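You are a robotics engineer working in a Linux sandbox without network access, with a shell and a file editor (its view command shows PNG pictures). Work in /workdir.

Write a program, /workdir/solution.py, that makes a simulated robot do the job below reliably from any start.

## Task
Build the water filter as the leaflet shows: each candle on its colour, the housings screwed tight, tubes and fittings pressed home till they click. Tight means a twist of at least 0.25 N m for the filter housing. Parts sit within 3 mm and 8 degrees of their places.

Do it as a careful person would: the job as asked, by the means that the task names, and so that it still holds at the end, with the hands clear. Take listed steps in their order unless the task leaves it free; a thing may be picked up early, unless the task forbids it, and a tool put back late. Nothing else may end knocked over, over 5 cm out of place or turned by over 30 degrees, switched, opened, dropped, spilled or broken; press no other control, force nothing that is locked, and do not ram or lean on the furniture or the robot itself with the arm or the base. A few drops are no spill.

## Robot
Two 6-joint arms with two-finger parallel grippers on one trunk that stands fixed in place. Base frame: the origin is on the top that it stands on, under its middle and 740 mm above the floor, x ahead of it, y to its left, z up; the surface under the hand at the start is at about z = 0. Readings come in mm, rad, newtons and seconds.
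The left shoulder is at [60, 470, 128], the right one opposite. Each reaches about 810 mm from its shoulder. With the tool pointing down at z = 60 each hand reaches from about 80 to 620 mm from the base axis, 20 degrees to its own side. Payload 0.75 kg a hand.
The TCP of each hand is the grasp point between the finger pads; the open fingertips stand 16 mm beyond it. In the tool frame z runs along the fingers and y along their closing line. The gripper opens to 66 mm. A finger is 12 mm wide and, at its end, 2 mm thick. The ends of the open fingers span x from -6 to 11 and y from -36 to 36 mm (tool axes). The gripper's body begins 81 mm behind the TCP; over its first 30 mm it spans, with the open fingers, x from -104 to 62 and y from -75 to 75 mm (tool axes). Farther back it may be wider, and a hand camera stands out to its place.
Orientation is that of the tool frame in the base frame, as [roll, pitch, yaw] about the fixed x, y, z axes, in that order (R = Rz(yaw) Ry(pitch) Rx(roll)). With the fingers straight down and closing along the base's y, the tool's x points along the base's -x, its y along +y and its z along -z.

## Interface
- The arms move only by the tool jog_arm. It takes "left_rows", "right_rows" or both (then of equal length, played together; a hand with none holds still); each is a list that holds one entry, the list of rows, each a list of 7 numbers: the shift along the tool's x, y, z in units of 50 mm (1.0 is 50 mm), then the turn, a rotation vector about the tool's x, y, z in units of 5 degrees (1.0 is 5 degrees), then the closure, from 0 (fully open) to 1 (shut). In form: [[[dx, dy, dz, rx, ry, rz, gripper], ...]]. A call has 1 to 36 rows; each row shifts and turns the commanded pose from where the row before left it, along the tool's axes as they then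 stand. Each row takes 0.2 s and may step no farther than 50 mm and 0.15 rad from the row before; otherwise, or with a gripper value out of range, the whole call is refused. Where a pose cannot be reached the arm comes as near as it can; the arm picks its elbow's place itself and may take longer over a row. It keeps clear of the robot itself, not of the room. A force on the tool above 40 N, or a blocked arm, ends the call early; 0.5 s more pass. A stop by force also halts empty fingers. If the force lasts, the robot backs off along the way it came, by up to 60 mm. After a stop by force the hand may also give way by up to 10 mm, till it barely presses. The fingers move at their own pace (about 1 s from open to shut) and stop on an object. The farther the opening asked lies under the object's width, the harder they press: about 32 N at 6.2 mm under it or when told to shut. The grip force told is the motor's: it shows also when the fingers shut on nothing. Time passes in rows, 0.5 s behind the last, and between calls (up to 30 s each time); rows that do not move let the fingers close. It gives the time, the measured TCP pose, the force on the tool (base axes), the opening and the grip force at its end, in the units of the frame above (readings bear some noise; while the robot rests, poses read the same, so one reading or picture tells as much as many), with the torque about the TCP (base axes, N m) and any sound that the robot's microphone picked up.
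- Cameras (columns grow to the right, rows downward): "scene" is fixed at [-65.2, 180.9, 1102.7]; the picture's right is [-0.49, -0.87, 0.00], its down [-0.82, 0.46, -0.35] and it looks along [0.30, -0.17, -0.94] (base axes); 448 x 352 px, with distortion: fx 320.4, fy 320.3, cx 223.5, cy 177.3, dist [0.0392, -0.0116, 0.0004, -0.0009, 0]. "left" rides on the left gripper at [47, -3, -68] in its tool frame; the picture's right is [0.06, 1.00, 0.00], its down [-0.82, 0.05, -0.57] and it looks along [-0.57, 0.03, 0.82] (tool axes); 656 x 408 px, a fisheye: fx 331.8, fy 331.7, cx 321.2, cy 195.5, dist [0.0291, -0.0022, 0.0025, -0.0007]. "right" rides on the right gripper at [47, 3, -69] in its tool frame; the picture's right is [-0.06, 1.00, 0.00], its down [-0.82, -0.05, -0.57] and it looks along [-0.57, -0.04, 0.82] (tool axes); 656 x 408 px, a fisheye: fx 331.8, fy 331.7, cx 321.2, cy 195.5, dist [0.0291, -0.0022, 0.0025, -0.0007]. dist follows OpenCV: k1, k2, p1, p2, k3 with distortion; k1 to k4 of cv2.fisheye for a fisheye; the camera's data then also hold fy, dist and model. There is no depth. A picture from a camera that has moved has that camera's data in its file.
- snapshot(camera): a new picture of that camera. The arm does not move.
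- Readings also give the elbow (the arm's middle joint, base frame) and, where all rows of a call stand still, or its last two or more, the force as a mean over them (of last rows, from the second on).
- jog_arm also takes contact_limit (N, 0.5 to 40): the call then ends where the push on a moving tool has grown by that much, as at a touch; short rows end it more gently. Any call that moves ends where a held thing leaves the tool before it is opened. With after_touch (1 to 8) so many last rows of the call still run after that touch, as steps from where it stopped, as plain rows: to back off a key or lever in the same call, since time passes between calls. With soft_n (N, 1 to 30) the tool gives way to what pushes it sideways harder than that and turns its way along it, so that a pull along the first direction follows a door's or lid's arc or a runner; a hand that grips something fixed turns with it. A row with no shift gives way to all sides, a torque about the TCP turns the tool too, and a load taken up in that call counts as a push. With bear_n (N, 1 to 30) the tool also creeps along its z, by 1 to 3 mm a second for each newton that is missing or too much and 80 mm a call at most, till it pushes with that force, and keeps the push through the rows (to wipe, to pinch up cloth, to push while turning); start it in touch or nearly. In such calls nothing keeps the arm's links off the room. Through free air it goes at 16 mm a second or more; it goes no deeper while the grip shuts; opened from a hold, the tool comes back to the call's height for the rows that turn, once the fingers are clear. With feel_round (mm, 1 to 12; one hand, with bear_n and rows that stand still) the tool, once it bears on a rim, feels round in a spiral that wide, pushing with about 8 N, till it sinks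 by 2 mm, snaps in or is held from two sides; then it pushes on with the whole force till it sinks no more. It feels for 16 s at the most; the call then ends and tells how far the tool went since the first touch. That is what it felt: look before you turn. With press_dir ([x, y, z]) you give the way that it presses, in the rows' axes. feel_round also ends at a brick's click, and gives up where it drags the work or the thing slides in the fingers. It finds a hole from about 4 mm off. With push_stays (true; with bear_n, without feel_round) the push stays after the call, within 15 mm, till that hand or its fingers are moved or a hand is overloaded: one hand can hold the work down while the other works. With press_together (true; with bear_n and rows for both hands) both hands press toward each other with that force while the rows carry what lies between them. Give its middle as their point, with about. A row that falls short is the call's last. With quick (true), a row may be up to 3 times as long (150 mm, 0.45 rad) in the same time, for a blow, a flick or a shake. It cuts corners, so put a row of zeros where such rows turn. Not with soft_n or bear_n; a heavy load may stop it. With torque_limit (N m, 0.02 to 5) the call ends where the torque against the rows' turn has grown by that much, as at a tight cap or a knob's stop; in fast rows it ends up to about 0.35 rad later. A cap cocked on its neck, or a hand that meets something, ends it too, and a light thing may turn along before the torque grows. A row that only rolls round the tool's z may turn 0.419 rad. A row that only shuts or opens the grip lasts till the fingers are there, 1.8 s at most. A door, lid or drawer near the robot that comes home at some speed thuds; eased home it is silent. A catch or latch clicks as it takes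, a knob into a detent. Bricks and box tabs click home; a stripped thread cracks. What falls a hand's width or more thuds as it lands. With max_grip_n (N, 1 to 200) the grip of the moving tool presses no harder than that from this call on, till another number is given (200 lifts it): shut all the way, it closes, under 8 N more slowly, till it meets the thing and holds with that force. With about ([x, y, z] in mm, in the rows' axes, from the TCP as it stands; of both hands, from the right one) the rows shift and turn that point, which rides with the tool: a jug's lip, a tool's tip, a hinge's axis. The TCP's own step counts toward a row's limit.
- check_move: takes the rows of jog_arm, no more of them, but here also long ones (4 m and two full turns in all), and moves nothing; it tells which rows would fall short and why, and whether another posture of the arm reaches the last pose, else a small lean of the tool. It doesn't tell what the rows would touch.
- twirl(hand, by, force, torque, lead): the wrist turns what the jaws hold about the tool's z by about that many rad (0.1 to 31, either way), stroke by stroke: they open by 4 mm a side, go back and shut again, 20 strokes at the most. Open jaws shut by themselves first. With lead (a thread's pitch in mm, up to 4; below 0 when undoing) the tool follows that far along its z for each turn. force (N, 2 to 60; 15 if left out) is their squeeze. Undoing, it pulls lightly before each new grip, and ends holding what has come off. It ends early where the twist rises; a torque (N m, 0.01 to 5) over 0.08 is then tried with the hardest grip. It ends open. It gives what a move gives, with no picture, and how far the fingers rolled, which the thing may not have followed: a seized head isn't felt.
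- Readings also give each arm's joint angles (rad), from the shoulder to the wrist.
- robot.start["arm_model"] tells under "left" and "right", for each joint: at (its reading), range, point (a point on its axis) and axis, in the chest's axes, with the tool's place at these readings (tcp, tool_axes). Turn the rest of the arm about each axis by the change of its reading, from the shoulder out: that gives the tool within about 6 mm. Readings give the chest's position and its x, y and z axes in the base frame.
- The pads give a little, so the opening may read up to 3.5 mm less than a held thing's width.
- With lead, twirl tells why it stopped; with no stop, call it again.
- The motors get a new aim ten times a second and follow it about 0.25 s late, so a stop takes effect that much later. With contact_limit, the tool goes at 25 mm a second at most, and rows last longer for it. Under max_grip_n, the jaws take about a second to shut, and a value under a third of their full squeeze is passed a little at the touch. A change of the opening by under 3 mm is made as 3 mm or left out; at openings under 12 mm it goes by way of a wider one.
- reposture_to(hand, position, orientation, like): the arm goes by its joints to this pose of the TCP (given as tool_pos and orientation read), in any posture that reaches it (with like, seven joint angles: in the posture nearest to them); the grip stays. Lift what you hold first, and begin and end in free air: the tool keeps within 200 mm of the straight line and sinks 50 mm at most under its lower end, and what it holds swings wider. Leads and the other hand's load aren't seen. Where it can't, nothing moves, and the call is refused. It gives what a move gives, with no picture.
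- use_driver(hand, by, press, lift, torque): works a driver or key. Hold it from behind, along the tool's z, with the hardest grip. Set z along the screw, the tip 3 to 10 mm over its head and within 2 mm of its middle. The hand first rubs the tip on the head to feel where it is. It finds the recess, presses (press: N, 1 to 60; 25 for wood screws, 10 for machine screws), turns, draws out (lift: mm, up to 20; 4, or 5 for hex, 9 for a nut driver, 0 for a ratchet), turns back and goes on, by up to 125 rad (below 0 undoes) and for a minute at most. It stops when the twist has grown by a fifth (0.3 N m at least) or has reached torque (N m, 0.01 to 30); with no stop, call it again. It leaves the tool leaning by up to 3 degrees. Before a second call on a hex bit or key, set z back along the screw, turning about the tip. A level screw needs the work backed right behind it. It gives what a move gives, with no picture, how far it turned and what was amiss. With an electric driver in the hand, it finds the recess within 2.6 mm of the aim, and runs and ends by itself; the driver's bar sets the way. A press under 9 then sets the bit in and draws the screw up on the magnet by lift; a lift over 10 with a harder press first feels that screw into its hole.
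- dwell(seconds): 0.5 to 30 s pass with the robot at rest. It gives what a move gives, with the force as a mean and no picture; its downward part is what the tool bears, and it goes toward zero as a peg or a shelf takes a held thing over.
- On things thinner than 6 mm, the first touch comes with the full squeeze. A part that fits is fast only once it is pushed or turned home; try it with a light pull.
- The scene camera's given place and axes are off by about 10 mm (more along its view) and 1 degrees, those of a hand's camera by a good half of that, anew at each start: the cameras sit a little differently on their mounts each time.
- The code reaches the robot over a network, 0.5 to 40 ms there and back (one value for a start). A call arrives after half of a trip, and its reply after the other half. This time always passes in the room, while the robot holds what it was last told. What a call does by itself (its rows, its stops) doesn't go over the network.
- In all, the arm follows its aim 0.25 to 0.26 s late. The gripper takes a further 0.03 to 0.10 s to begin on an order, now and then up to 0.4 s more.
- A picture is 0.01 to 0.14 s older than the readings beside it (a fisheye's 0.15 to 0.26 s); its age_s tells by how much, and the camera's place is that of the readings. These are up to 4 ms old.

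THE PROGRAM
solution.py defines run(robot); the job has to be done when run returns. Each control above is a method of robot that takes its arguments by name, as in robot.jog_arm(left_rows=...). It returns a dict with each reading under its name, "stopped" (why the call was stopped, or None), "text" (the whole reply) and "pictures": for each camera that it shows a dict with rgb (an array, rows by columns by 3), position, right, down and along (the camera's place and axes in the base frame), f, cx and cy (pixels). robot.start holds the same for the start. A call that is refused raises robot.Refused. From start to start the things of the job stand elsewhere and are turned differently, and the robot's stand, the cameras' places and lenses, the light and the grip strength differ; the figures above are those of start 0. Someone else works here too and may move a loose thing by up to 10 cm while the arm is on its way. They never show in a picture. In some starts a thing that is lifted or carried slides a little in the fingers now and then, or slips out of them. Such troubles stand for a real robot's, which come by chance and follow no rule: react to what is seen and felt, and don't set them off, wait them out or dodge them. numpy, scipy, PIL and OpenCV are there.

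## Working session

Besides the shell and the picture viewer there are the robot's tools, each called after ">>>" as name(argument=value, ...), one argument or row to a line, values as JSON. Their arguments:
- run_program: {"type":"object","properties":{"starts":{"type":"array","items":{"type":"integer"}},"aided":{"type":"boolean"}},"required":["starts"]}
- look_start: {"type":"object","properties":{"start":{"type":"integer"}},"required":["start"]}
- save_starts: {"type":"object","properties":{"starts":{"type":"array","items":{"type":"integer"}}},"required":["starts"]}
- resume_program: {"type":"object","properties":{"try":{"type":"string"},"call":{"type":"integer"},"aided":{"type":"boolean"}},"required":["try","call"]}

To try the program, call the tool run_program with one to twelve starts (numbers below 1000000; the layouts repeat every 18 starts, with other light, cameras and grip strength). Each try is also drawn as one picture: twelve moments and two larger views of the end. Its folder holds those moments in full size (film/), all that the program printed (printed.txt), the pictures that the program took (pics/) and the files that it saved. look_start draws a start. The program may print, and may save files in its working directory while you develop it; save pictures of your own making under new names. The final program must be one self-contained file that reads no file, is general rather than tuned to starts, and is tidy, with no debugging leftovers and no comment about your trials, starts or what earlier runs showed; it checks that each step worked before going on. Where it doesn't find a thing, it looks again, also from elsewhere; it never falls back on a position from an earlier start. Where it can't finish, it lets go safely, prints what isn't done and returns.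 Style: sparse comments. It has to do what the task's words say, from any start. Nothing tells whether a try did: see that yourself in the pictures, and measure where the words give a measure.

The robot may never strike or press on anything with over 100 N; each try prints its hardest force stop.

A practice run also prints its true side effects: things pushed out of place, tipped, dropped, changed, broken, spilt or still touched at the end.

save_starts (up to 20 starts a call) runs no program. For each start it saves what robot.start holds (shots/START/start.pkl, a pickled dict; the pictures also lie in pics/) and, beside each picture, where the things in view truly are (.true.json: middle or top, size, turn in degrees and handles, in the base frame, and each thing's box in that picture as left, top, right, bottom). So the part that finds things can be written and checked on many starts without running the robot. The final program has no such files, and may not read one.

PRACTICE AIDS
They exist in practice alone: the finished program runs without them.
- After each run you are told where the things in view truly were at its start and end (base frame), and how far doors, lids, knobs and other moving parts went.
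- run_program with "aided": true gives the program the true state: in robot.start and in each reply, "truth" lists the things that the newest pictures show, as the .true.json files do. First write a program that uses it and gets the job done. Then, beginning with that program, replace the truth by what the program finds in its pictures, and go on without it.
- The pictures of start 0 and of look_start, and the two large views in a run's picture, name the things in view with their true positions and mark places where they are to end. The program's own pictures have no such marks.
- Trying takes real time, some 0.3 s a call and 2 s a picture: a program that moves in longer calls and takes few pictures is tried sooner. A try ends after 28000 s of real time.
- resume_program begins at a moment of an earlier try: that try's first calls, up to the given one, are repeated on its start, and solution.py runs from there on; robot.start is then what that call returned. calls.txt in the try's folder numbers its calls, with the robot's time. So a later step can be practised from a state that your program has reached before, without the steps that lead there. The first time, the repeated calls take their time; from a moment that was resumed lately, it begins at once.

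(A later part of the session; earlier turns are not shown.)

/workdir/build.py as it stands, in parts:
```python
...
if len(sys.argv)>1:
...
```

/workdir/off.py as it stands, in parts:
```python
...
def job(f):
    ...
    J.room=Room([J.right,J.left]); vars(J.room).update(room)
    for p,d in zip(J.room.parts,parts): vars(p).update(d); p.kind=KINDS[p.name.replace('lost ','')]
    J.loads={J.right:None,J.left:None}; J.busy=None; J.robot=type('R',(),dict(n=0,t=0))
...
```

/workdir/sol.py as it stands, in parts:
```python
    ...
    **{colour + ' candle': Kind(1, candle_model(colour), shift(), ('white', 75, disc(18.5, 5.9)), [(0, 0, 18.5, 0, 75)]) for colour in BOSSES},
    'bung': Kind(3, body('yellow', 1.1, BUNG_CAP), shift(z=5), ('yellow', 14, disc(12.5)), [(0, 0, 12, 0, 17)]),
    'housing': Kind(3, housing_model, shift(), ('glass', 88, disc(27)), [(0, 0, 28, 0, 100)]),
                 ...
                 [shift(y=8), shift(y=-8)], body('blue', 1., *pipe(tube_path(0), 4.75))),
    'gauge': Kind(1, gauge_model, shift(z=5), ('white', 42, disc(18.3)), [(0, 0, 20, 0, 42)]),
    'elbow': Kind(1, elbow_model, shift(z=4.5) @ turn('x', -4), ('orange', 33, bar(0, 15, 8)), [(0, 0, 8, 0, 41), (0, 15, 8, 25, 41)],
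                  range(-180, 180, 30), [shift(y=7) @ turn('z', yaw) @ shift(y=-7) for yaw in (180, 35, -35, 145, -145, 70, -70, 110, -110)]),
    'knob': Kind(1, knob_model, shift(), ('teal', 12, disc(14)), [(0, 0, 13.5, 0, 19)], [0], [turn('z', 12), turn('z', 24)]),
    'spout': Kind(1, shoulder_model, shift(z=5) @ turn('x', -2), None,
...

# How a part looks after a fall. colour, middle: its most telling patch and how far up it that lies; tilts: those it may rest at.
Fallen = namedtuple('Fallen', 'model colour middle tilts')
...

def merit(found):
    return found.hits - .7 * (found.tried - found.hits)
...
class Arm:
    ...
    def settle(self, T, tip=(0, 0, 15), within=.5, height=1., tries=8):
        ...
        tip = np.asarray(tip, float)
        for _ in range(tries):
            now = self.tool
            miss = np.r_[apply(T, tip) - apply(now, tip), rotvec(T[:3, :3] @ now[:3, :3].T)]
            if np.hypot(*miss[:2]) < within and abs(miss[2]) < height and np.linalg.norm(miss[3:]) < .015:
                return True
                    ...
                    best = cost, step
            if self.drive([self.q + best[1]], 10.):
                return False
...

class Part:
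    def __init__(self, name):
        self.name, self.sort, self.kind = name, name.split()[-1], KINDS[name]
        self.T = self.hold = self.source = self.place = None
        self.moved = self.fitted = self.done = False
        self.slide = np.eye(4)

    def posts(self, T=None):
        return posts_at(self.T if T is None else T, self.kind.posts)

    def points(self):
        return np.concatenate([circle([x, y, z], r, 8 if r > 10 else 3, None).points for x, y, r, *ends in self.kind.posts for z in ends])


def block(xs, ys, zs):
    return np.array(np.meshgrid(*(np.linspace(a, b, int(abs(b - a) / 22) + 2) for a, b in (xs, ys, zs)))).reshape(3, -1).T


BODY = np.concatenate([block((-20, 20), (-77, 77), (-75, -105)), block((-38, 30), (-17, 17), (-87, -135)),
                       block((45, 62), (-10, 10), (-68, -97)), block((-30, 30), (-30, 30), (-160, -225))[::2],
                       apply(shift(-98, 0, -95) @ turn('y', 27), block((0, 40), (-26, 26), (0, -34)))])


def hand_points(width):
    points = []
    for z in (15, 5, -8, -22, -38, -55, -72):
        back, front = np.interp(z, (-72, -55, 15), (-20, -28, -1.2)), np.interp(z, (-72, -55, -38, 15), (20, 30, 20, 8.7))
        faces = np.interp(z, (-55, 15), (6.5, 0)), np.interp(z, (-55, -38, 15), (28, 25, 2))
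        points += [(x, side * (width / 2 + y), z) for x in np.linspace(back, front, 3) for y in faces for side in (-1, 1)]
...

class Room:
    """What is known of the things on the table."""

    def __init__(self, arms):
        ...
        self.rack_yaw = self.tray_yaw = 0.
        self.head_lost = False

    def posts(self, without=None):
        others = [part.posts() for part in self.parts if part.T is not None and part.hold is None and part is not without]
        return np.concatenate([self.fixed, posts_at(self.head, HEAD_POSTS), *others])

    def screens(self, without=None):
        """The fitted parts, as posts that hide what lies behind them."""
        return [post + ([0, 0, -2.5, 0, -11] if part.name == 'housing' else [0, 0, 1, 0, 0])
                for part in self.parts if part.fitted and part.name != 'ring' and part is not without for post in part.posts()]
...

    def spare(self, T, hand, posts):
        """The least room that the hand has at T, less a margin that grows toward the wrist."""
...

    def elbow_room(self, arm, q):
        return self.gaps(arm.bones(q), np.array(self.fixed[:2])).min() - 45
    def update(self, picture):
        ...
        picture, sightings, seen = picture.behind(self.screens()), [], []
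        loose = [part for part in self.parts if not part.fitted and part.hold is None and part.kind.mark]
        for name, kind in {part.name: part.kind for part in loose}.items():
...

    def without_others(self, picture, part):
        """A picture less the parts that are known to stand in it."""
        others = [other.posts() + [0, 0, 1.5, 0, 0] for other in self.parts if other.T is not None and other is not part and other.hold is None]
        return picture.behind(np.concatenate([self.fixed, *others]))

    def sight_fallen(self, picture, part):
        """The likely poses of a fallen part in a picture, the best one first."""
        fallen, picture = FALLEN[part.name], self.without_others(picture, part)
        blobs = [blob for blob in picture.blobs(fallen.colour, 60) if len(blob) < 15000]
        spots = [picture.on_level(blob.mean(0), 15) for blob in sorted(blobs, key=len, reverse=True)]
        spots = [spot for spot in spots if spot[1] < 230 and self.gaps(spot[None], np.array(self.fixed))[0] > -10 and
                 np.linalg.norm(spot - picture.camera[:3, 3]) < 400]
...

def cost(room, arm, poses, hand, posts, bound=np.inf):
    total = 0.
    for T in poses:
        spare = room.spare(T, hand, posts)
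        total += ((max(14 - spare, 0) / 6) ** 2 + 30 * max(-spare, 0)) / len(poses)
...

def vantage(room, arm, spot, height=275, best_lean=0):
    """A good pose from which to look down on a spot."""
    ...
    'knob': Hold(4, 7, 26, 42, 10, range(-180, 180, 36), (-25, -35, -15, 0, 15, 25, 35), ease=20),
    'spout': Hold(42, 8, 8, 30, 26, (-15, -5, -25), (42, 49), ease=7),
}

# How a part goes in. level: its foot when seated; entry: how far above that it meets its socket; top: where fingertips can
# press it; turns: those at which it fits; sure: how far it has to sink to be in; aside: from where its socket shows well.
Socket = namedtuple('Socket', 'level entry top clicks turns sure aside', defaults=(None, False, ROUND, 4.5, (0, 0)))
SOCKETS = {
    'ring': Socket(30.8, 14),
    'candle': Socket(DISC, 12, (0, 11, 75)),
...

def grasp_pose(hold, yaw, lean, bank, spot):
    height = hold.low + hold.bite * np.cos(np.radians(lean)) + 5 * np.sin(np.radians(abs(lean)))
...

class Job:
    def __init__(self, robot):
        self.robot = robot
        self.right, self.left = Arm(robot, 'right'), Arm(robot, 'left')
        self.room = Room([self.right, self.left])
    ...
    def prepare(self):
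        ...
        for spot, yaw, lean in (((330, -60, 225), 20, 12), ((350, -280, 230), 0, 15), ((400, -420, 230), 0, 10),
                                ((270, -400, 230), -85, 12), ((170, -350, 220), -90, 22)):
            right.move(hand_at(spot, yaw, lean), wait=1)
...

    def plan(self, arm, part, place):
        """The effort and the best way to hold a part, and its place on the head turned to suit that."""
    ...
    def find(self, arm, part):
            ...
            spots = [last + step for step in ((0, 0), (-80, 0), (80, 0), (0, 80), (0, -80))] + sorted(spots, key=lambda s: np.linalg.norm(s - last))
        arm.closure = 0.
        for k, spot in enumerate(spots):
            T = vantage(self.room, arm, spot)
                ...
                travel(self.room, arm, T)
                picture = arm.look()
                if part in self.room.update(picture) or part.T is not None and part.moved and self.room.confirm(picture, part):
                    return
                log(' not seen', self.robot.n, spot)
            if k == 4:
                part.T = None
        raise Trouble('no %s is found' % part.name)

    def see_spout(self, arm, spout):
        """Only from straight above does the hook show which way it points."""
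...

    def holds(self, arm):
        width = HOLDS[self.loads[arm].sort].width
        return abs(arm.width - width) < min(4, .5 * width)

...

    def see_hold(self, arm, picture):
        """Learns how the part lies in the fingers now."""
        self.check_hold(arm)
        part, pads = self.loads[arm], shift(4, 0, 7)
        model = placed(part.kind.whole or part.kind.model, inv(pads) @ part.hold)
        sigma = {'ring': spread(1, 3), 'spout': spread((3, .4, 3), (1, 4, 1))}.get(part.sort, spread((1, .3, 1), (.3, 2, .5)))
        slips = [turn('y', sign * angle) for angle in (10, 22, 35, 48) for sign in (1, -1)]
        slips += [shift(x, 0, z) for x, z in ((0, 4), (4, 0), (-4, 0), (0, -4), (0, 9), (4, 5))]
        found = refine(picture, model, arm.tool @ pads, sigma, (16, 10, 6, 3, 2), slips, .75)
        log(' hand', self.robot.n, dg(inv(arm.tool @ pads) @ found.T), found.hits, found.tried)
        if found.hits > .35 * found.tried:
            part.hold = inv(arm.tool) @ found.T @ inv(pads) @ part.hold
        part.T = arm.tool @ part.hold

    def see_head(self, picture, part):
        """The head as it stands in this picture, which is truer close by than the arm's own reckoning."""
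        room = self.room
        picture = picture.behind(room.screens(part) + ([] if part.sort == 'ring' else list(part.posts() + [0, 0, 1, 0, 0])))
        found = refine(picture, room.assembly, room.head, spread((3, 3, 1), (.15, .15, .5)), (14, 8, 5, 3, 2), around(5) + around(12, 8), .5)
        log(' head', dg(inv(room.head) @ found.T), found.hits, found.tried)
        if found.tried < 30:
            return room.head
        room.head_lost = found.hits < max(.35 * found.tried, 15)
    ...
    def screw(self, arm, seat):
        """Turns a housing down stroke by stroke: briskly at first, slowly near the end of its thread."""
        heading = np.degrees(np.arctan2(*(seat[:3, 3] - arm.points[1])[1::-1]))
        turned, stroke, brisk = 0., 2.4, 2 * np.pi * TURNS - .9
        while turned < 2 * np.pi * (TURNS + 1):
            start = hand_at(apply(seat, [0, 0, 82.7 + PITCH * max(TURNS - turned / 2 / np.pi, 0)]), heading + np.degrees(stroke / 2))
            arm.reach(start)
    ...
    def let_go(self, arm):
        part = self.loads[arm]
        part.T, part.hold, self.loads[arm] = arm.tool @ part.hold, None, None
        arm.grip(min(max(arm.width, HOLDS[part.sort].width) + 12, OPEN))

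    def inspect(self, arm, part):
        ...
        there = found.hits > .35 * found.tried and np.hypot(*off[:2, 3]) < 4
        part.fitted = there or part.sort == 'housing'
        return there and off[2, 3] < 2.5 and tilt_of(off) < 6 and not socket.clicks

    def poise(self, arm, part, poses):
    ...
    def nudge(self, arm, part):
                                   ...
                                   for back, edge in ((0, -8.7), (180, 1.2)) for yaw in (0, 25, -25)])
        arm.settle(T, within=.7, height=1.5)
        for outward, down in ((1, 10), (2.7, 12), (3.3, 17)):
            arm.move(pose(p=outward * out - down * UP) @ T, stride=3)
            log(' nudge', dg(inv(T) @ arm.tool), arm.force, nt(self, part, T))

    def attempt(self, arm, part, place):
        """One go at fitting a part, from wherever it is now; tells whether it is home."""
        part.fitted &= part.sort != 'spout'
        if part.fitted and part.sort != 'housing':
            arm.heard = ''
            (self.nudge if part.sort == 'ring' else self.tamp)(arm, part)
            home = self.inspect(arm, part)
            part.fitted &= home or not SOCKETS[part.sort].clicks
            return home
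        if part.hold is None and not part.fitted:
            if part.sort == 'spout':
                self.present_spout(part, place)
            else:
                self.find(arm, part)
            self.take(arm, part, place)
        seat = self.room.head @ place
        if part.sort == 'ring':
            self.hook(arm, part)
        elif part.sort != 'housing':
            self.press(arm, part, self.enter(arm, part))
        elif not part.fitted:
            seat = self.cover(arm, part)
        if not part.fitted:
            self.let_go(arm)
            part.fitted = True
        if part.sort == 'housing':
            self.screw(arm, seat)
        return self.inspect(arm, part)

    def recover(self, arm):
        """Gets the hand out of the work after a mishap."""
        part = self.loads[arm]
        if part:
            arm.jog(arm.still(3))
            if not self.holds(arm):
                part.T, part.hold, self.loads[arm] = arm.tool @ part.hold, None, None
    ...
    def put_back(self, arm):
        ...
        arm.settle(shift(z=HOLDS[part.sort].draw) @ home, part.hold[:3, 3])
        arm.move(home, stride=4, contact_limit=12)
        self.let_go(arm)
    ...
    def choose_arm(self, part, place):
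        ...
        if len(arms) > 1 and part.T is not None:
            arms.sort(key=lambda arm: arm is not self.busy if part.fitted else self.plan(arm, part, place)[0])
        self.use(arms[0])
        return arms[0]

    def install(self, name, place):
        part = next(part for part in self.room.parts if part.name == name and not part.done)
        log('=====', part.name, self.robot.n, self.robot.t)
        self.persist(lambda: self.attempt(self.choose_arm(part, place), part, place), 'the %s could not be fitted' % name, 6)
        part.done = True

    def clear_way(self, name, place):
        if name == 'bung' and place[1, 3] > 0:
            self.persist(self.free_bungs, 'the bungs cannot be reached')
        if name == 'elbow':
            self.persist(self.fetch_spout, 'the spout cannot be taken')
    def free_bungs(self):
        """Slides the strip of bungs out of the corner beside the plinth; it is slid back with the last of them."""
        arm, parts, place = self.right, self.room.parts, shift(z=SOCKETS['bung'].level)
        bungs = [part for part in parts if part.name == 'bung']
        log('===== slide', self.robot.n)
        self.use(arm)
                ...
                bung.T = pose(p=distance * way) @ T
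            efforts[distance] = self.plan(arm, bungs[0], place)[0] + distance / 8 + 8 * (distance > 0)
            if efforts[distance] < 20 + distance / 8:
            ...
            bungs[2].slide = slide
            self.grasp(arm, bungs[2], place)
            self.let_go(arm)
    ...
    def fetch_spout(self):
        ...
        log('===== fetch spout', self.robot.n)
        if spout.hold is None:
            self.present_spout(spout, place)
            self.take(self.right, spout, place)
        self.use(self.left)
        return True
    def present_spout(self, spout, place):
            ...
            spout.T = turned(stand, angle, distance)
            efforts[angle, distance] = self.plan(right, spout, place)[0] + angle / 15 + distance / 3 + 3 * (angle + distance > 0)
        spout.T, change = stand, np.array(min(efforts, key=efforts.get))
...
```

```bash
cd /workdir && cat > e1.py <<'E'
from ed import *
# ---- kit
sub(B,"('yellow', 14, disc(12.5)), [(0, 0, 12, 0, 17)]),","('yellow', 14, disc(12.5)), [(0, 0, 5.5, 0, 9), (0, 0, 12, 9, 17)]),")
sub(B,"('white', 42, disc(18.3)), [(0, 0, 20, 0, 42)]),","('white', 42, disc(18.3)), [(0, 0, 5, 0, 27), (0, 0, 20, 27, 42)]),")
sub(B,"""    'elbow': Kind(1, elbow_model, shift(z=4.5) @ turn('x', -4), ('orange', 33, bar(0, 15, 8)), [(0, 0, 8, 0, 41), (0, 15, 8, 25, 41)],
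                  range(-180, 180, 30), [""","""    'elbow': Kind(1, elbow_model, shift(z=4.5) @ turn('x', -4), ('orange', 33, bar(0, 15, 8)),
                  [(0, 0, 5, 0, 21), (0, 0, 8, 21, 41), (0, 15, 8, 25, 41)], range(-180, 180, 30),
                  [""")
between(B,"# How a part looks after a fall.","def merit",'''# How a part looks after a fall. colour, middle: its most telling patch and how far up it that lies; tilts: those to look for;
# rests: those at which it can be put down.
Fallen = namedtuple('Fallen', 'model colour middle tilts rests')
FALLEN = {
    'ring': Fallen(ring_model, 'red', 2, (0, 22, 42), (0,)),
    **{colour + ' candle': Fallen(lying_candle_model(colour), colour, 37.5, (0, 65, 90), (0, 90)) for colour in BOSSES},
    'bung': Fallen(body('yellow', 1.1, BUNG_CAP, lathe((5, 0), (5.8, 1.5), (5.8, 9))), 'yellow', 11, (0, 49, 90, 180), (49, 90)),
    'housing': Fallen(lying_housing_model, 'blue', 7, (0, 70, 90, 110), (0, 90)),
    'tube': Fallen(body('blue', 2., *pipe(tube_path(0), 4.75)), 'blue', 33, (0, 60, 90, 120), (90,)),
    'gauge': Fallen(lying_gauge_model, 'white', 42, (0, 58), (58,)),
    'elbow': Fallen(body('amber', 1.3, *ELBOW, lathe((4.6, -1), (4.6, 22))), 'orange', 27, (0, 90, -90), (85,)),
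    'knob': Fallen(with_underside(body('teal', 1., KNOB), 3), 'teal', 9.5, (0, 90, 180), (0, 90)),
}


''')
# ---- arm
sub(C,"        for _ in range(tries):\n            now = self.tool","        for k in range(tries):\n            now = self.tool")
sub(C,"np.linalg.norm(miss[3:]) < .015:","np.linalg.norm(miss[3:]) < .02:")
sub(C,"self.drive([self.q + best[1]], 10.)","self.drive([self.q + (.7 if k > 1 else 1) * best[1]], 10.)")
# ---- room
between(R,"class Part:","def block",'''class Part:
    def __init__(self, name):
        self.name, self.sort, self.kind = name, name.split()[-1], KINDS[name]
        self.T = self.hold = self.width = self.source = self.place = None
        self.moved = self.lost = self.fallen = self.fitted = self.done = False
        self.slide, self.model, self.tried = np.eye(4), None, []

    def posts(self, T=None):
        return posts_at(self.T if T is None else T, self.kind.posts)

    def points(self):
        return np.concatenate([circle([x, y, z], r, 8 if r > 10 else 3, None).points for x, y, r, *ends in self.kind.posts for z in ends])

    def lowest(self, T):
        posts = self.posts(T)
        return (posts[:, 3] - posts[:, 2] * np.sin(np.radians(tilt_of(T)))).min()

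    def lies(self, T):
        """Notes where the part has come to lie; a round one is given the frame whose y axis is level."""
        if self.sort == 'candle' and tilt_of(T) > 100:
            T = T @ shift(z=75) @ turn('y', 180)
        if self.sort not in ('tube', 'elbow') and tilt_of(T) > 8:
            T = upright(T[:3, 3], np.degrees(np.arctan2(T[1, 2], T[0, 2]))) @ turn('y', tilt_of(T))
        self.T, self.lost, self.fallen = T, False, True
        self.model = FALLEN[self.name].model if tilt_of(T) > 20 else None


''')
sub(R,"""        self.head_lost = False

    def posts(self, without=None):
        others = [part.posts() for part in self.parts if part.T is not None and part.hold is None and part is not without]
        return np.concatenate([self.fixed, posts_at(self.head, HEAD_POSTS), *others])
""","""        self.head_lost = False
        self.ground = np.full(CELLS.shape[:2], PLATE)

    def standing(self, without):
        return [part for part in self.parts if part.T is not None and part.hold is None and not part.lost and part is not without]

    def posts(self, without=None):
        return np.concatenate([self.fixed, posts_at(self.head, HEAD_POSTS), *(part.posts() for part in self.standing(without))])
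""")
sub(R,'''class Room:
''','''CELL, CLUTTER = 4, 22.
CELLS = np.stack(np.meshgrid(np.arange(-40, 720, CELL), np.arange(-720, 400, CELL), 0., indexing='ij'), -1)[:, :, 0]


class Room:
''')
between(R,"    def spare(self, T, hand, posts):","    def elbow_room",'''    def map_ground(self, pictures, colour='wood'):
        """Notes where the table is bare, or shows only this colour."""
        cells, seen, bare = CELLS.reshape(-1, 3), False, False
        for picture in pictures:
            local = apply(inv(picture.camera), CELLS)
            colours, shown = picture.sample(picture.project(local)), picture.shows(local.reshape(-1, 3)).reshape(self.ground.shape)
            seen, bare = seen | shown, bare | shown & (np.maximum(tint(colours, 'wood'), tint(colours, colour)) > .3)
        bare = cv2.medianBlur(np.uint8(bare), 5) > 0
        self.ground[seen] = np.where(bare, 0, CLUTTER)[seen]
        x, y, _ = apply(inv(self.head), cells).T
        self.ground.flat[(np.abs(x + 25.3) < 65) & (np.abs(y) < 170) | (self.gaps(cells, np.array(self.fixed)) < 0)] = PLATE

    def bare_spot(self, arm):
        """A spot of bare table with room round it, in easy reach."""
        room = CELL * cv2.distanceTransform(np.uint8(self.ground == 0), cv2.DIST_L2, 3)
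        awkward = np.abs(np.linalg.norm((CELLS - arm.points[1])[..., :2], axis=2) - 340)
        return CELLS.reshape(-1, 3)[(np.minimum(room, 70) - (awkward / 25) ** 2 - np.maximum(CELLS[..., 1] - 150, 0)).argmax()]

    def spare(self, T, hand, posts, low=False):
        """The least room that the hand has at T, less a margin that grows toward the wrist. Low poses go by the mapped ground."""
        points, ground = apply(T, hand), np.where(hand[:, 2] < -45, 35, -np.inf)
        if low:
            cells = np.clip(np.round((points - CELLS[0, 0])[:, :2] / CELL), 0, np.subtract(self.ground.shape, 1)).astype(int)
            ground = np.where(hand[:, 2] < 0, self.ground[tuple(cells.T)] - 3, -np.inf)
        return (np.minimum(self.gaps(points, posts), points[:, 2] - ground) - np.interp(hand[:, 2], (-90, 15), (8, 1.5))).min()

''')
sub(R,"if not part.fitted and part.hold is None and part.kind.mark]","if not (part.fitted or part.fallen) and part.hold is None and part.kind.mark]")
between(R,"    def without_others","    def sight_fallen",'''    def without_others(self, picture, part):
        """A picture less the parts that are known to stand in it."""
        return picture.behind(np.concatenate([self.fixed, *(other.posts() + [0, 0, 1.5, 0, 0] for other in self.standing(part))]))

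''')
sub(R,"""def cost(room, arm, poses, hand, posts, bound=np.inf):
    total = 0.
    for T in poses:
        spare = room.spare(T, hand, posts)""","""def cost(room, arm, poses, hand, posts, bound=np.inf, low=False):
    total = 0.
    for T in poses:
        spare = room.spare(T, hand, posts, low)""")
between(R,"def vantage",None,'''def vantage(room, arm, spot, height=275, best_lean=0, unlike=()):
    """A good pose from which to look down on a spot, well apart from where some pictures were taken."""
    hand, posts, best = hand_points(OPEN), room.posts(), (np.inf, None)
    for lean in (0, 15, 30, -15):
        for yaw in range(-180, 180, 20):
            T = hand_at([*spot[:2], 0], yaw, lean)
            sight = T[:3, :3] @ [-.33, 0, 1]
            T[:3, 3] += sight * height / sight[2] - T[:3, :3] @ arm.mount[:3, 3]
            score = ((lean - best_lean) / 15) ** 2 + sum((max(200 - apart(T @ arm.mount, p.camera), 0) / 50) ** 2 for p in unlike)
            score += cost(room, arm, [T], hand, posts, best[0] - score)
            if score < best[0]:
                best = score, T
    return best[1] if best[0] < 60 else None
''')
# ---- job
sub(F,"""    'spout': Hold(42, 8, 8, 30, 26, (-15, -5, -25), (42, 49), ease=7),
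}
""","""    'spout': Hold(42, 8, 8, 30, 26, (-15, -5, -25), (42, 49), ease=7),
}
ACROSS = {
    'tube': [dict(low=24, bite=3, width=58.5, opening=66), dict(low=24, bite=3, spots=((3.75, 25), (3.75, -25)), ease=9)],
    'elbow': [dict(low=26, bite=5, width=30, opening=48, spots=((3.75, -7 * side),), yaws=(90 - 90 * side,)) for side in (1, -1)],
}
""")
sub(F,"""# press it; turns: those at which it fits; sure: how far it has to sink to be in; aside: from where its socket shows well.
Socket = namedtuple('Socket', 'level entry top clicks turns sure aside', defaults=(None, False, ROUND, 4.5, (0, 0)))
SOCKETS = {
    'ring': Socket(30.8, 14),""","""# press it; turns: those at which it fits; sure: how far it has to sink to be in; aside: from where its socket shows well;
# free: how far above its seat it is let go.
Socket = namedtuple('Socket', 'level entry top clicks turns sure aside free', defaults=(None, False, ROUND, 4.5, (0, 0), 0))
SOCKETS = {
    'ring': Socket(30.8, 14, free=17),""")
sub(F,"""

class Job:
""","""

def holds_for(part):
    hold = HOLDS[part.sort]
    if part.sort == 'ring' and part.fallen:
        return [hold._replace(yaws=ROUND, leans=(0, 12, -12), banks=(0, 15, -15), opening=13, ease=6)]
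    if not part.fallen or tilt_of(part.T) < 20:
        return [hold]
    leans = (0, *(sign * lean for sign in (1, -1) for lean in (10, 20, 30, 35, 40, 45, 50, 60, 75, 90, 105, 120, 130, 140)))
    level = hold._replace(yaws=(0, 180), leans=leans, banks=(0,))
    return [level._replace(**change) for change in ACROSS.get(part.sort, [{}])] + [hold] * (tilt_of(part.T) < 45)


def grasps(part, hold):
    \"\"\"The tool's poses on a part, each with a penalty for its slant and for how much the ground shortens its bite.\"\"\"
    for bank, lean, spot, yaw in product(hold.banks, hold.leans, hold.spots, hold.yaws):
        G, short = grasp_pose(hold, yaw, lean, bank, spot), 0.
        A = part.T @ G
        if A[2, 2] > -.55:
            continue
        if part.fallen:
            tips = apply(A, list(product((-1.2, 8.7), (-hold.width / 2, hold.width / 2), [15])))
            short = max(part.lowest(part.T) + .3 - tips[:, 2].min(), 0) / -A[2, 2]
        if short < hold.bite + 1:
            yield G @ shift(z=-short), min(((lean - hold.leans[0]) / hold.ease) ** 2, 30) + (bank / 10) ** 2 + (2 * short / hold.bite) ** 2


class Job:
""")
between(F,"    def plan(self, arm, part, place):","    def see_spout",'''    def plan(self, arm, part, places, to_table=False):
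        """The best way to hold a part so that it can go to one of some places, each given with a penalty."""
        room, socket, posts, ways, bound = self.room, SOCKETS[part.sort], self.room.posts(part), [], 400
        for hold in holds_for(part):
            wide, narrow, costs = hand_points(hold.opening), hand_points(min(hold.width + 10, OPEN)), {}
            for G, slant in grasps(part, hold):
                A, ends = part.T @ G, []
                effort = slant + 15 * sum(np.abs(to_vec(inv(A) @ T) / spread(8, 12)).max() < 1 for T in part.tried)
                stops = [A, A @ shift(z=-50), part.slide @ A, shift(z=hold.draw + 15) @ part.slide @ A]
                effort += cost(room, arm, stops, wide, posts, bound - effort, part.fallen)
                for penalty, place in places if effort < bound else ():
                    B = shift(z=socket.free) @ room.head @ place @ G
                    key = tuple(B[:3].round(2).flat)
                    if key not in costs:
                        stops = [B, B @ shift(z=-40), shift(z=35 if to_table else socket.entry + 18) @ B]
                        costs[key] = cost(room, arm, stops, narrow, posts, bound - slant, to_table) if B[2, 2] < -.6 else np.inf
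                    ends.append(Way(effort + penalty + costs[key], hold, G, place))
                ways += sorted(ends, key=lambda way: way.effort)[:1]
                bound = min([bound] + [way.effort + 10 for way in ends])
        for way in sorted(ways, key=lambda way: way.effort)[:15]:
            if way.effort < bound and arm.may_go(part.T @ way.G) and arm.may_go(part.slide @ part.T @ way.G):
                return way
        return Way(np.inf, None, None, None)

    def look_at(self, arm, spot, *how):
        arm.closure, T = 0., vantage(self.room, arm, spot, *how)
        if T is None:
            return []
        travel(self.room, arm, T)
        return [arm.look()]

    def search(self, arm, part):
        """Pictures of where a part or its like was last seen, then of the places round there, then of the whole table."""
        known = [other.T[:2, 3] for other in [part] + self.room.parts if other.sort == part.sort and other.T is not None and not other.fitted]
        last = known[0] if known else self.room.head[:2, 3]
        spots = sorted(product((430, 290, 150), range(-540, 200, 140)), key=lambda spot: np.linalg.norm(spot - last))
        for spot in [last + step for step in ((0, 0), (-80, 0), (80, 0), (0, 80), (0, -80))] + spots:
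            yield from self.look_at(arm, spot)

    def find(self, arm, part):
        for k, picture in enumerate(self.search(arm, part)):
            if part in self.room.update(picture) or part.T is not None and part.moved and self.room.confirm(picture, part):
                return
            log(' not seen', self.robot.n)
            if part.moved and k == 2:
                break
            if k == 4:
                part.T = None
        part.lost = True
        raise Trouble('no %s stands ready' % part.name)

    def find_fallen(self, arm, part, place):
        """Seeks a part in any pose, and makes sure of it from several sides."""
        room, fallen, doubted = self.room, FALLEN[part.name], []
        for picture in self.search(arm, part):
            guesses = [found.T for found in room.sight_fallen(picture, part)]
            spots = [spot for spot in (T @ shift(z=fallen.middle) for T in guesses) if sum(apart(spot, other) < 25 for other in doubted) < 2]
            log(' sought', self.robot.n, len(guesses), [T[:3, 3] for T in spots[:1]])
            if not spots:
                continue
            pictures = self.look_at(arm, spots[0][:3, 3], 200)
            for _ in range(2):
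                pictures += self.look_at(arm, spots[0][:3, 3], 180, 25, pictures)
            guesses = guesses[:4] + [found.T for closer in pictures for found in room.sight_fallen(closer, part)[:4]]
            views = [(room.without_others(closer, part), closer.camera, fallen.model) for closer in [picture] + pictures]
            best = max((fit(views, T, spread(10, 12), (8, 5, 3, 2)) for T in guesses), key=merit)
            log(' lies', self.robot.n, best.T[:3, 3], tilt_of(best.T), part.lowest(best.T), best.hits, best.tried, nt(self, part, best.T))
            if best.hits > max(.45 * best.tried, 50) and -6 < part.lowest(best.T) < 140:
                room.map_ground([picture] + pictures, fallen.colour)
                part.lies(best.T)
                off = inv(room.head @ place) @ part.T
                part.fitted = part.place is not None and np.hypot(*off[:2, 3]) < 3.5 and off[2, 3] < 13 and tilt_of(off) < 25
                return
            doubted.append(spots[0])
        raise Trouble('no %s is found' % part.name)

''')
between(F,"        arm.closure = 0.\n        T = vantage(self.room, arm, apply(spout.T","    def holds(self",'''        return any(self.room.confirm(picture, spout) for picture in self.look_at(arm, apply(spout.T, [0, 20, 0]), 330, -15))

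    def track(self, arm, part, mm, degrees):
        """Sees again where a part is that the hand is about to take."""
        sigma = spread((mm, mm, .5), (.3, .3, degrees if part.sort in ('tube', 'elbow', 'knob') else .01))
        middle = pose(p=part.T[:3, 3])
        if part.fallen:
            sigma, middle = spread((mm, mm, 1), (1, 1, degrees / 2)), pose(p=apply(part.T, part.points()).mean(0))
        model = placed(part.model or part.kind.model, inv(middle) @ part.T)
        found = refine(arm.look().behind(self.room.screens(part)), model, middle, sigma, (2 * mm + 6, 10, 6, 3, 2), around(mm), .5)
        log(' track', self.robot.n, dg(inv(middle) @ found.T), found.hits, found.tried)
        if found.hits < max(.33 * found.tried, 12):
            raise Trouble('the %s is not where it was' % part.name)
        part.T = found.T @ inv(middle) @ part.T

    def grasp(self, arm, part, way):
        _, hold, G, place = way
        if G is None:
            raise Trouble('the %s cannot be reached' % part.name)
        log(' plan', arm.side, round(way.effort), 'lean', round(tilt_of(G @ DOWN)), 'from', (part.T @ G)[:3, 2], 'to', (place @ G)[:3, 2], hold.width)
        arm.closure = 1 - hold.opening / OPEN
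        part.tried.append(part.T @ G)
        travel(self.room, arm, part.T @ G @ shift(z=-50))
        self.track(arm, part, 7, 8)
        arm.reach(part.T @ G @ shift(z=-28), part.T @ G @ shift(z=-8), stride=12)
        self.track(arm, part, 2, 2)
        arm.settle(part.T @ G, within=1.3, height=.7, tries=5)
        pads = shift(3.75, 0, 15 - hold.bite)
        off = to_vec(inv(arm.tool @ pads) @ part.T @ G @ pads)
        log(' at', dg(from_vec(off)), arm.force)
        if np.linalg.norm(off[:3]) > 5:
            raise Trouble('the hand does not get to the %s' % part.name)
        part.hold, part.width, part.place = pads @ from_vec(off * [1, 0, 1, 0, 1, 0]) @ inv(G @ pads), hold.width, place
        self.loads[arm], part.fitted, part.moved, part.source, arm.heard = part, False, True, part.slide @ part.T, ''
        arm.grip(0, max_grip_n=hold.squeeze)
        log(' width', arm.width, arm.reply[arm.side + '_finger_force'])
        self.check_hold(arm)
        if part.slide[:3, 3].any():
            slide, part.slide = part.slide, np.eye(4)
            arm.reach(slide @ arm.tool, stride=7)

    def take(self, arm, part, way):
        self.grasp(arm, part, way)
        arm.reach(shift(z=way.hold.draw + 15) @ arm.tool, stride=8)
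        self.check_hold(arm)

    def rests(self, arm, part):
        """Places on the bare table for a part, the better the more upright it is and the more its top faces the arm."""
        spot, places = self.room.bare_spot(arm), []
        heading = np.degrees(np.arctan2(*(spot - arm.points[1])[1::-1]))
        for tilt, yaw, face in product(FALLEN[part.name].rests, range(-120, 121, 30), (0, 180)):
            T = turn('z', heading + yaw) @ turn('y', -tilt) @ turn('z', face)
            T = pose(p=spot - [*apply(T, part.points()).mean(0)[:2], part.lowest(T)]) @ T
            places.append((tilt / 3 + (yaw / 45) ** 2 * (tilt > 0), inv(self.room.head) @ T))
        return places

    def lay_down(self, arm, part):
        """Puts the held part on the bare table, to take it afresh."""
        room, hand = self.room, hand_points(min(part.width + 12, OPEN))

        def effort(penalty, place):
            T = room.head @ place @ inv(part.hold)
            return penalty + cost(room, arm, [T, T @ shift(z=-40), shift(z=35) @ T], hand, room.posts(part), low=True)

        rest = room.head @ min(self.rests(arm, part), key=lambda rest: effort(*rest))[1]
        log(' lay', self.robot.n, rest[:3, 3], tilt_of(rest))
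        travel(room, arm, shift(z=35) @ rest @ inv(part.hold), part)
        self.see_hold(arm, arm.look())
        arm.move(shift(z=12) @ rest @ inv(part.hold), rest @ inv(part.hold), stride=4, contact_limit=25)
        self.let_go(arm)
        part.fallen = True
        self.recover(arm)

''')
sub(F,"        width = HOLDS[self.loads[arm].sort].width\n","        width = self.loads[arm].width\n")
between(F,"    def see_hold(","    def see_head",'''    def see_hold(self, arm, picture):
        """Learns how the part lies in the fingers now; tells whether that could be made out."""
        self.check_hold(arm)
        part, pads = self.loads[arm], shift(4, 0, 7)
        model = placed(part.model or part.kind.whole or part.kind.model, inv(pads) @ part.hold)
        sigma = {'ring': spread(1, 3), 'spout': spread((3, .4, 3), (1, 4, 1))}.get(part.sort, spread((1, .3, 1), (.3, 2, .5)))
        slips = [turn('y', sign * angle) for angle in (10, 22, 35, 48) for sign in (1, -1)]
        slips += [shift(x, 0, z) for x, z in ((0, 4), (4, 0), (-4, 0), (0, -4), (0, 9), (4, 5))]
        found = refine(picture, model, arm.tool @ pads, sigma, (16, 10, 6, 3, 2), slips, .75)
        if found.hits < .6 * found.tried:
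            slips += [turn(axis, angle) for axis in 'xz' for angle in (12, -12, 25, -25, 40, -40)]
            rolled = refine(picture, model, arm.tool @ pads, spread((3, 1, 3), 6), (24, 16, 10, 6, 3, 2), slips, .75)
            log(' rolled', self.robot.n, dg(inv(arm.tool @ pads) @ rolled.T), rolled.hits, rolled.tried, 'not', found.hits)
            found = rolled if rolled.hits > 1.25 * found.hits else found
        log(' hand', self.robot.n, dg(inv(arm.tool @ pads) @ found.T), found.hits, found.tried)
        clear = found.hits > .35 * found.tried
        if clear:
            part.hold = inv(arm.tool) @ found.T @ inv(pads) @ part.hold
        part.T = arm.tool @ part.hold
        return clear

''')
sub(F,"""        picture = arm.look()
        self.see_hold(arm, picture)
        return self.see_head(picture, part) @ place
""","""        picture = arm.look()
        clear, T = self.see_hold(arm, picture), shift(z=SOCKETS[part.sort].free) @ self.room.head @ place @ inv(part.hold)
        spare = self.room.spare(T, hand_points(arm.width), self.room.posts(part))
        log(' spare', round(spare, 1))
        if part.name in FALLEN and not (clear and spare > -6 and arm.joints_for(T) is not None):
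            part.lost = True
            raise Trouble('the %s sits badly in the fingers' % part.name)
        return self.see_head(picture, part) @ place
""")
sub(F,"""        while turned < 2 * np.pi * (TURNS + 1):
""","""        arm.reach(hand_at(apply(seat, [0, 0, 90]), np.degrees(np.arctan2(-arm.tool[0, 1], arm.tool[1, 1]))))
        while turned < 2 * np.pi * (TURNS + 1):
""")
sub(F,"max(arm.width, HOLDS[part.sort].width) + 12","max(arm.width, part.width) + 12")
sub(F,"""        part.fitted = there or part.sort == 'housing'
""","""        part.fitted = there or part.sort == 'housing'
        part.lost = not part.fitted and part.name in FALLEN
""")
between(F,"        arm.settle(T, within=.7, height=1.5)\n","    def recover",'''        arm.settle(T, within=.7, height=1.5)
        sunk = 8.5
        for outward in (1, 2.7, 3.5):
            arm.move(pose(p=outward * out - max(min(sunk + 1.5, 11.5), sunk) * UP) @ T, stride=3)
            sunk = T[2, 3] - arm.tool[2, 3]
            log(' nudge', dg(inv(T) @ arm.tool), arm.force, nt(self, part, T))
        if sunk > 9.3:
            arm.bear(0 * UP, [3.75, 0, 15])
            arm.settle(pose(p=2.8 * out - 7.5 * UP) @ T, within=.7, height=1.5, tries=4)
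            arm.move(pose(p=3.8 * out - 17 * UP) @ T, stride=3)
            log(' nudge', dg(inv(T) @ arm.tool), arm.force, nt(self, part, T))

    def fetch(self, arm, part, place):
        """Gets a part into the hand, fit to go to its place; tells whether that needs no further step."""
        if part.lost:
            if part.hold is not None:
                self.lay_down(arm, part)
            self.find_fallen(arm, part, place)
            return False
        if part.sort == 'spout':
            self.present_spout(part, place)
        elif not part.fallen:
            self.find(arm, part)
        part.lost = part.fallen
        way = direct = self.plan(arm, part, seats(part, place))
        if part.fallen and direct.effort > 40:
            relay = self.plan(arm, part, self.rests(arm, part), True)
            log(' relay?', direct.effort, relay.effort)
            way = relay if relay.effort < direct.effort + 20 else direct
        self.take(arm, part, way)
        part.lost = way is not direct
        return way is direct

    def attempt(self, arm, part, place):
        """One step toward fitting a part, from wherever it is now; tells whether it is home."""
        part.fitted &= part.sort != 'spout'
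        if part.fitted and part.sort != 'housing':
            (self.nudge if part.sort == 'ring' else self.tamp)(arm, part)
            home = self.inspect(arm, part)
            part.fitted &= home or not SOCKETS[part.sort].clicks
            return home
        if (part.lost or part.hold is None and not part.fitted) and not self.fetch(arm, part, place):
            return False
        seat = self.room.head @ place
        if part.sort == 'ring':
            self.hook(arm, part)
        elif part.sort != 'housing':
            self.press(arm, part, self.enter(arm, part))
        elif not part.fitted:
            seat = self.cover(arm, part)
        else:
            arm.closure = 0.
            travel(self.room, arm, hand_at(apply(seat, [0, 0, 135]), heading_to(arm, seat[:3, 3])))
        if not part.fitted:
            self.let_go(arm)
            part.fitted, part.fallen, part.model = True, False, None
        if part.sort == 'housing':
            self.screw(arm, seat)
        return self.inspect(arm, part)

''')
sub(F,"""                part.T, part.hold, self.loads[arm] = arm.tool @ part.hold, None, None
        if not self.loads[arm] and""","""                part.T, part.hold, self.loads[arm] = arm.tool @ part.hold, None, None
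                part.lost |= part.name in FALLEN and np.linalg.norm((part.T - part.source)[:3, 3]) > 8
        if not self.loads[arm] and""")
sub(F,"arm.move(home, stride=4, contact_limit=12)","arm.move(home, stride=4, contact_limit=25)")
sub(F,"""            arms.sort(key=lambda arm: arm is not self.busy if part.fitted else self.plan(arm, part, place)[0])
""","""            arms.sort(key=lambda arm: arm is not self.busy if part.fitted else np.linalg.norm(part.T[:3, 3] - arm.points[1]))
            if not (part.fitted or part.lost):
                arms.sort(key=lambda arm: self.plan(arm, part, seats(part, place)).effort)
""")
between(F,"    def install(","    def clear_way",'''    def install(self, name, place):
        parts = [part for part in self.room.parts if part.name == name and not part.done]
        if name != 'bung':
            parts.sort(key=lambda part: np.inf if part.T is None else np.linalg.norm(part.T[:3, 3] - self.right.points[1]))
        part, self.right.heard, self.left.heard = parts[0], '', ''
        log('=====', part.name, self.robot.n, self.robot.t)
        self.persist(lambda: self.attempt(self.choose_arm(part, place), part, place), 'the %s could not be fitted' % name, 14)
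        part.done = True

''')
sub(F,"self.plan(arm, bungs[0], place)[0]","self.plan(arm, bungs[0], places).effort")
sub(F,"arm, parts, place = self.right, self.room.parts, shift(z=SOCKETS['bung'].level)\n        bungs = [part for part in parts if part.name == 'bung']\n","arm, parts = self.right, self.room.parts\n        bungs = [part for part in parts if part.name == 'bung']\n        places = seats(bungs[0], shift(z=SOCKETS['bung'].level))\n")
sub(F,"self.grasp(arm, bungs[2], place)","self.grasp(arm, bungs[2], self.plan(arm, bungs[2], places))")
sub(F,"""        if spout.hold is None:
            self.present_spout(spout, place)
            self.take(self.right, spout, place)
""","""        if spout.hold is None:
            self.fetch(self.right, spout, place)
""")
sub(F,"self.plan(right, spout, place)[0] +","self.plan(right, spout, [(0, place)]).effort +")
sub(F,"self.grasp(left, spout, inv(self.room.head) @ turned(stand, *change))","self.grasp(left, spout, self.plan(left, spout, [(0, inv(self.room.head) @ turned(stand, *change))]))")
sub(F,"heading = np.degrees(np.arctan2(*(seat[:3, 3] - arm.points[1])[1::-1]))","heading = heading_to(arm, seat[:3, 3])")
sub(F,"""        heading = np.degrees(np.arctan2(*(spot - arm.points[1])[1::-1]))
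""","")
sub(F,"T = turn('z', heading + yaw) @ turn('y', -tilt)","T = turn('z', heading_to(arm, spot) + yaw) @ turn('y', -tilt)")
sub(F,"def grasp_pose(","""Way = namedtuple('Way', 'effort hold G place')


def seats(part, place):
    return [(0, place @ turn('z', yaw)) for yaw in SOCKETS[part.sort].turns]


def heading_to(arm, point):
    return np.degrees(np.arctan2(*(point - arm.points[1])[1::-1]))


def grasp_pose(""")
sub(F,"""((270, -400, 230), -85, 12), ((170, -350, 220), -90, 22)):""","""((270, -400, 230), -85, 12), ((170, -350, 220), -90, 22)):""")
E
python3 e1.py && python3 build.py exp.py && export OMP_NUM_THREADS=1 && sed -i "s/for p,d in zip(J.room.parts,parts): vars(p).update(d); p.kind=KINDS\[p.name.replace('lost ','')\]/for p,d in zip(J.room.parts,parts): vars(p).update(d); p.name=p.name.replace('lost ',''); p.kind=KINDS[p.name]/" off.py && python3 sh.py 2 46/81 46/84 42/442 46/837
```

```text
(no output)
```

View /workdir/v/a.png

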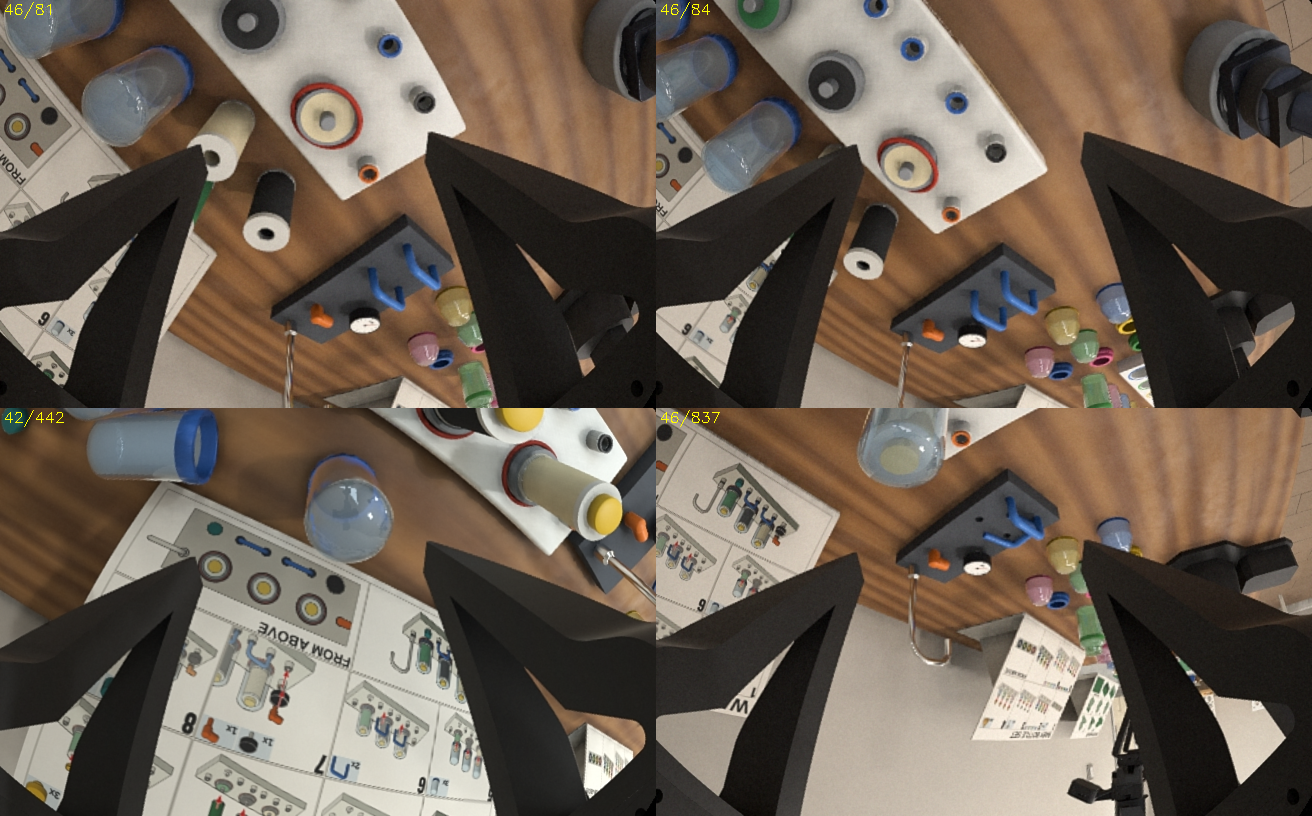

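```bash
cd /workdir && cat > e1.py <<'E'
from ed import *
sub(R,"""        x, y, _ = apply(inv(self.head), cells).T
        self.ground.flat[(np.abs(x + 25.3) < 65) & (np.abs(y) < 170) | (self.gaps""","""        self.ground.flat[self.on_plate(cells) | (self.gaps""")
sub(R,"    def map_ground(","""    def on_plate(self, points):
        x, y, _ = apply(inv(self.head), points).T
        return (np.abs(x + 25.3) < 65) & (np.abs(y) < 170)

    def map_ground(""")
between(R,"        blobs = [blob for blob in picture.blobs(fallen.colour","        spots = [spot for spot in spots if spot[1]","""        blobs = sorted((blob for blob in picture.blobs(fallen.colour, 60) if len(blob) < 15000), key=len, reverse=True)
        levels = [(picture.on_level(blob.mean(0), 15), picture.on_level(blob.mean(0), PLATE + 12)) for blob in blobs]
        spots = [high if self.on_plate(high) else low for low, high in levels]
""")
sub(F,"""        for picture in pictures:
            room.update(picture)
""","""        for picture in pictures:
            room.update(picture)
        room.map_ground(pictures)
""")
E
python3 e1.py && python3 build.py exp.py && export OMP_NUM_THREADS=1 && cat > t9.py <<'E'
from fallen import *
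import time,sys
Arm.may_go=lambda a,T:True
CASES+=[('028_start42','housing',0,[442,451],None),('028_start46','ring',0,[81,84],None),('028_start46','tube',0,[837,840],None)]
def case(c):
    run,name,at,ns,t=c
    J=J_at(run,ns[0]); R=J.room; part=[p for p in R.parts if p.name==name][-1]
    if run<'028':
        L=open(f'runs/{run}/log.txt').read()
        for nm,n in re.findall(r'===== drop ([a-z ]+) (\d+)',L):
            if int(n)<ns[0]: part=[p for p in R.parts if p.name==nm and not p.done][-1]; part.done=True; part.T=None
        if 'start22' in run: part=min((p for p in R.parts if p.name==name),key=lambda p:np.linalg.norm(p.T[:3,3]-at))
    else: part=next(p for p in R.parts if p.name==name and not p.done)
    t0=time.time(); ps=[PP((run,n)) for n in ns]; gs=[f.T for p in ps for f in R.sight_fallen(p,part)[:4]]; s=''; im=None; M=FALLEN[name].model
    k=1.5 if name in('bung','knob','elbow','gauge') else .8 if name=='housing' else 1
    if gs:
        f=max((fit([(R.without_others(p,part),p.camera,M) for p in ps],T,spread(10,12),(8,5,3,2)) for T in gs),key=merit)
        h={'ring':2,'candle':37.5,'bung':8.5,'housing':50,'tube':27,'gauge':21,'elbow':20,'knob':10}[part.sort]; c=apply(f.T,[0,7*(name=='elbow'),h])
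        s='%d/%d tilt %.0f low %.0f '%(f.hits,f.tried,tilt_of(f.T),part.lowest(f.T))+(str((c-apply(frame(run),t['centre'])).round())+' true %d'%t['tilt'] if t else str(c.round()))
        im=cv2.resize(show(ps[-1],[(f.T,M)],k,(c,81/k)),(162,162))
        if len(sys.argv)>2:
            R.map_ground(ps,FALLEN[name].colour); part.lies(f.T); place=dict(STEPS)[name]
            for a in [J.right]+[J.left]*(part.sort in('tube','gauge','elbow')):
                w=J.plan(a,part,seats(part,place)); s+=' |%s %.0f'%(a.side[0],w.effort)
                if w.effort>40: w=J.plan(a,part,J.rests(a,part),True); s+=' relay %.0f'%w.effort+(' t%.0f'%tilt_of(w.place) if w.hold else '')
    elif t: im=cv2.resize(show(ps[-1],[],k,(apply(frame(run),t['centre']),81/k)),(162,162)); s='MISSED true %d'%t['tilt']
    return '%s %s %.0fs %s'%(ps[-1].n,name[:7],time.time()-t0,s),im
from multiprocessing import Pool
out=Pool(2).map(case,[c for c in CASES if c[1].split()[-1] in sys.argv[1].split(',')],1)
for s,_ in out: print(s)
mont([im for _,im in out if im is not None],8,'v/a.png')
E
python3 t9.py ring,bung,knob,candle,housing,tube,gauge,elbow p
```

```text
multiprocessing.pool.RemoteTraceback: 
"""
Traceback (most recent call last):
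  File "/workdir/t9.py", line 24, in case
    w=J.plan(a,part,seats(part,place)); s+=' |%s %.0f'%(a.side[0],w.effort)
  File "/workdir/sol.py", line 1379, in plan
    for hold in holds_for(part):
                ~~~~~~~~~^^^^^^
  File "/workdir/sol.py", line 1316, in holds_for
    return [level._replace(**change) for change in ACROSS.get(part.sort, [{}])] + [hold] * (tilt_of(part.T) < 45)
                                                                                  ~~~~~~~^~~~~~~~~~~~~~~~~~~~~~~~
TypeError: can't multiply sequence by non-int of type 'numpy.bool'
"""

The above exception was the direct cause of the following exception:

Traceback (most recent call last):
  File "/workdir/t9.py", line 29, in <module>
    out=Pool(2).map(case,[c for c in CASES if c[1].split()[-1] in sys.argv[1].split(',')],1)
TypeError: can't multiply sequence by non-int of type 'numpy.bool'
```

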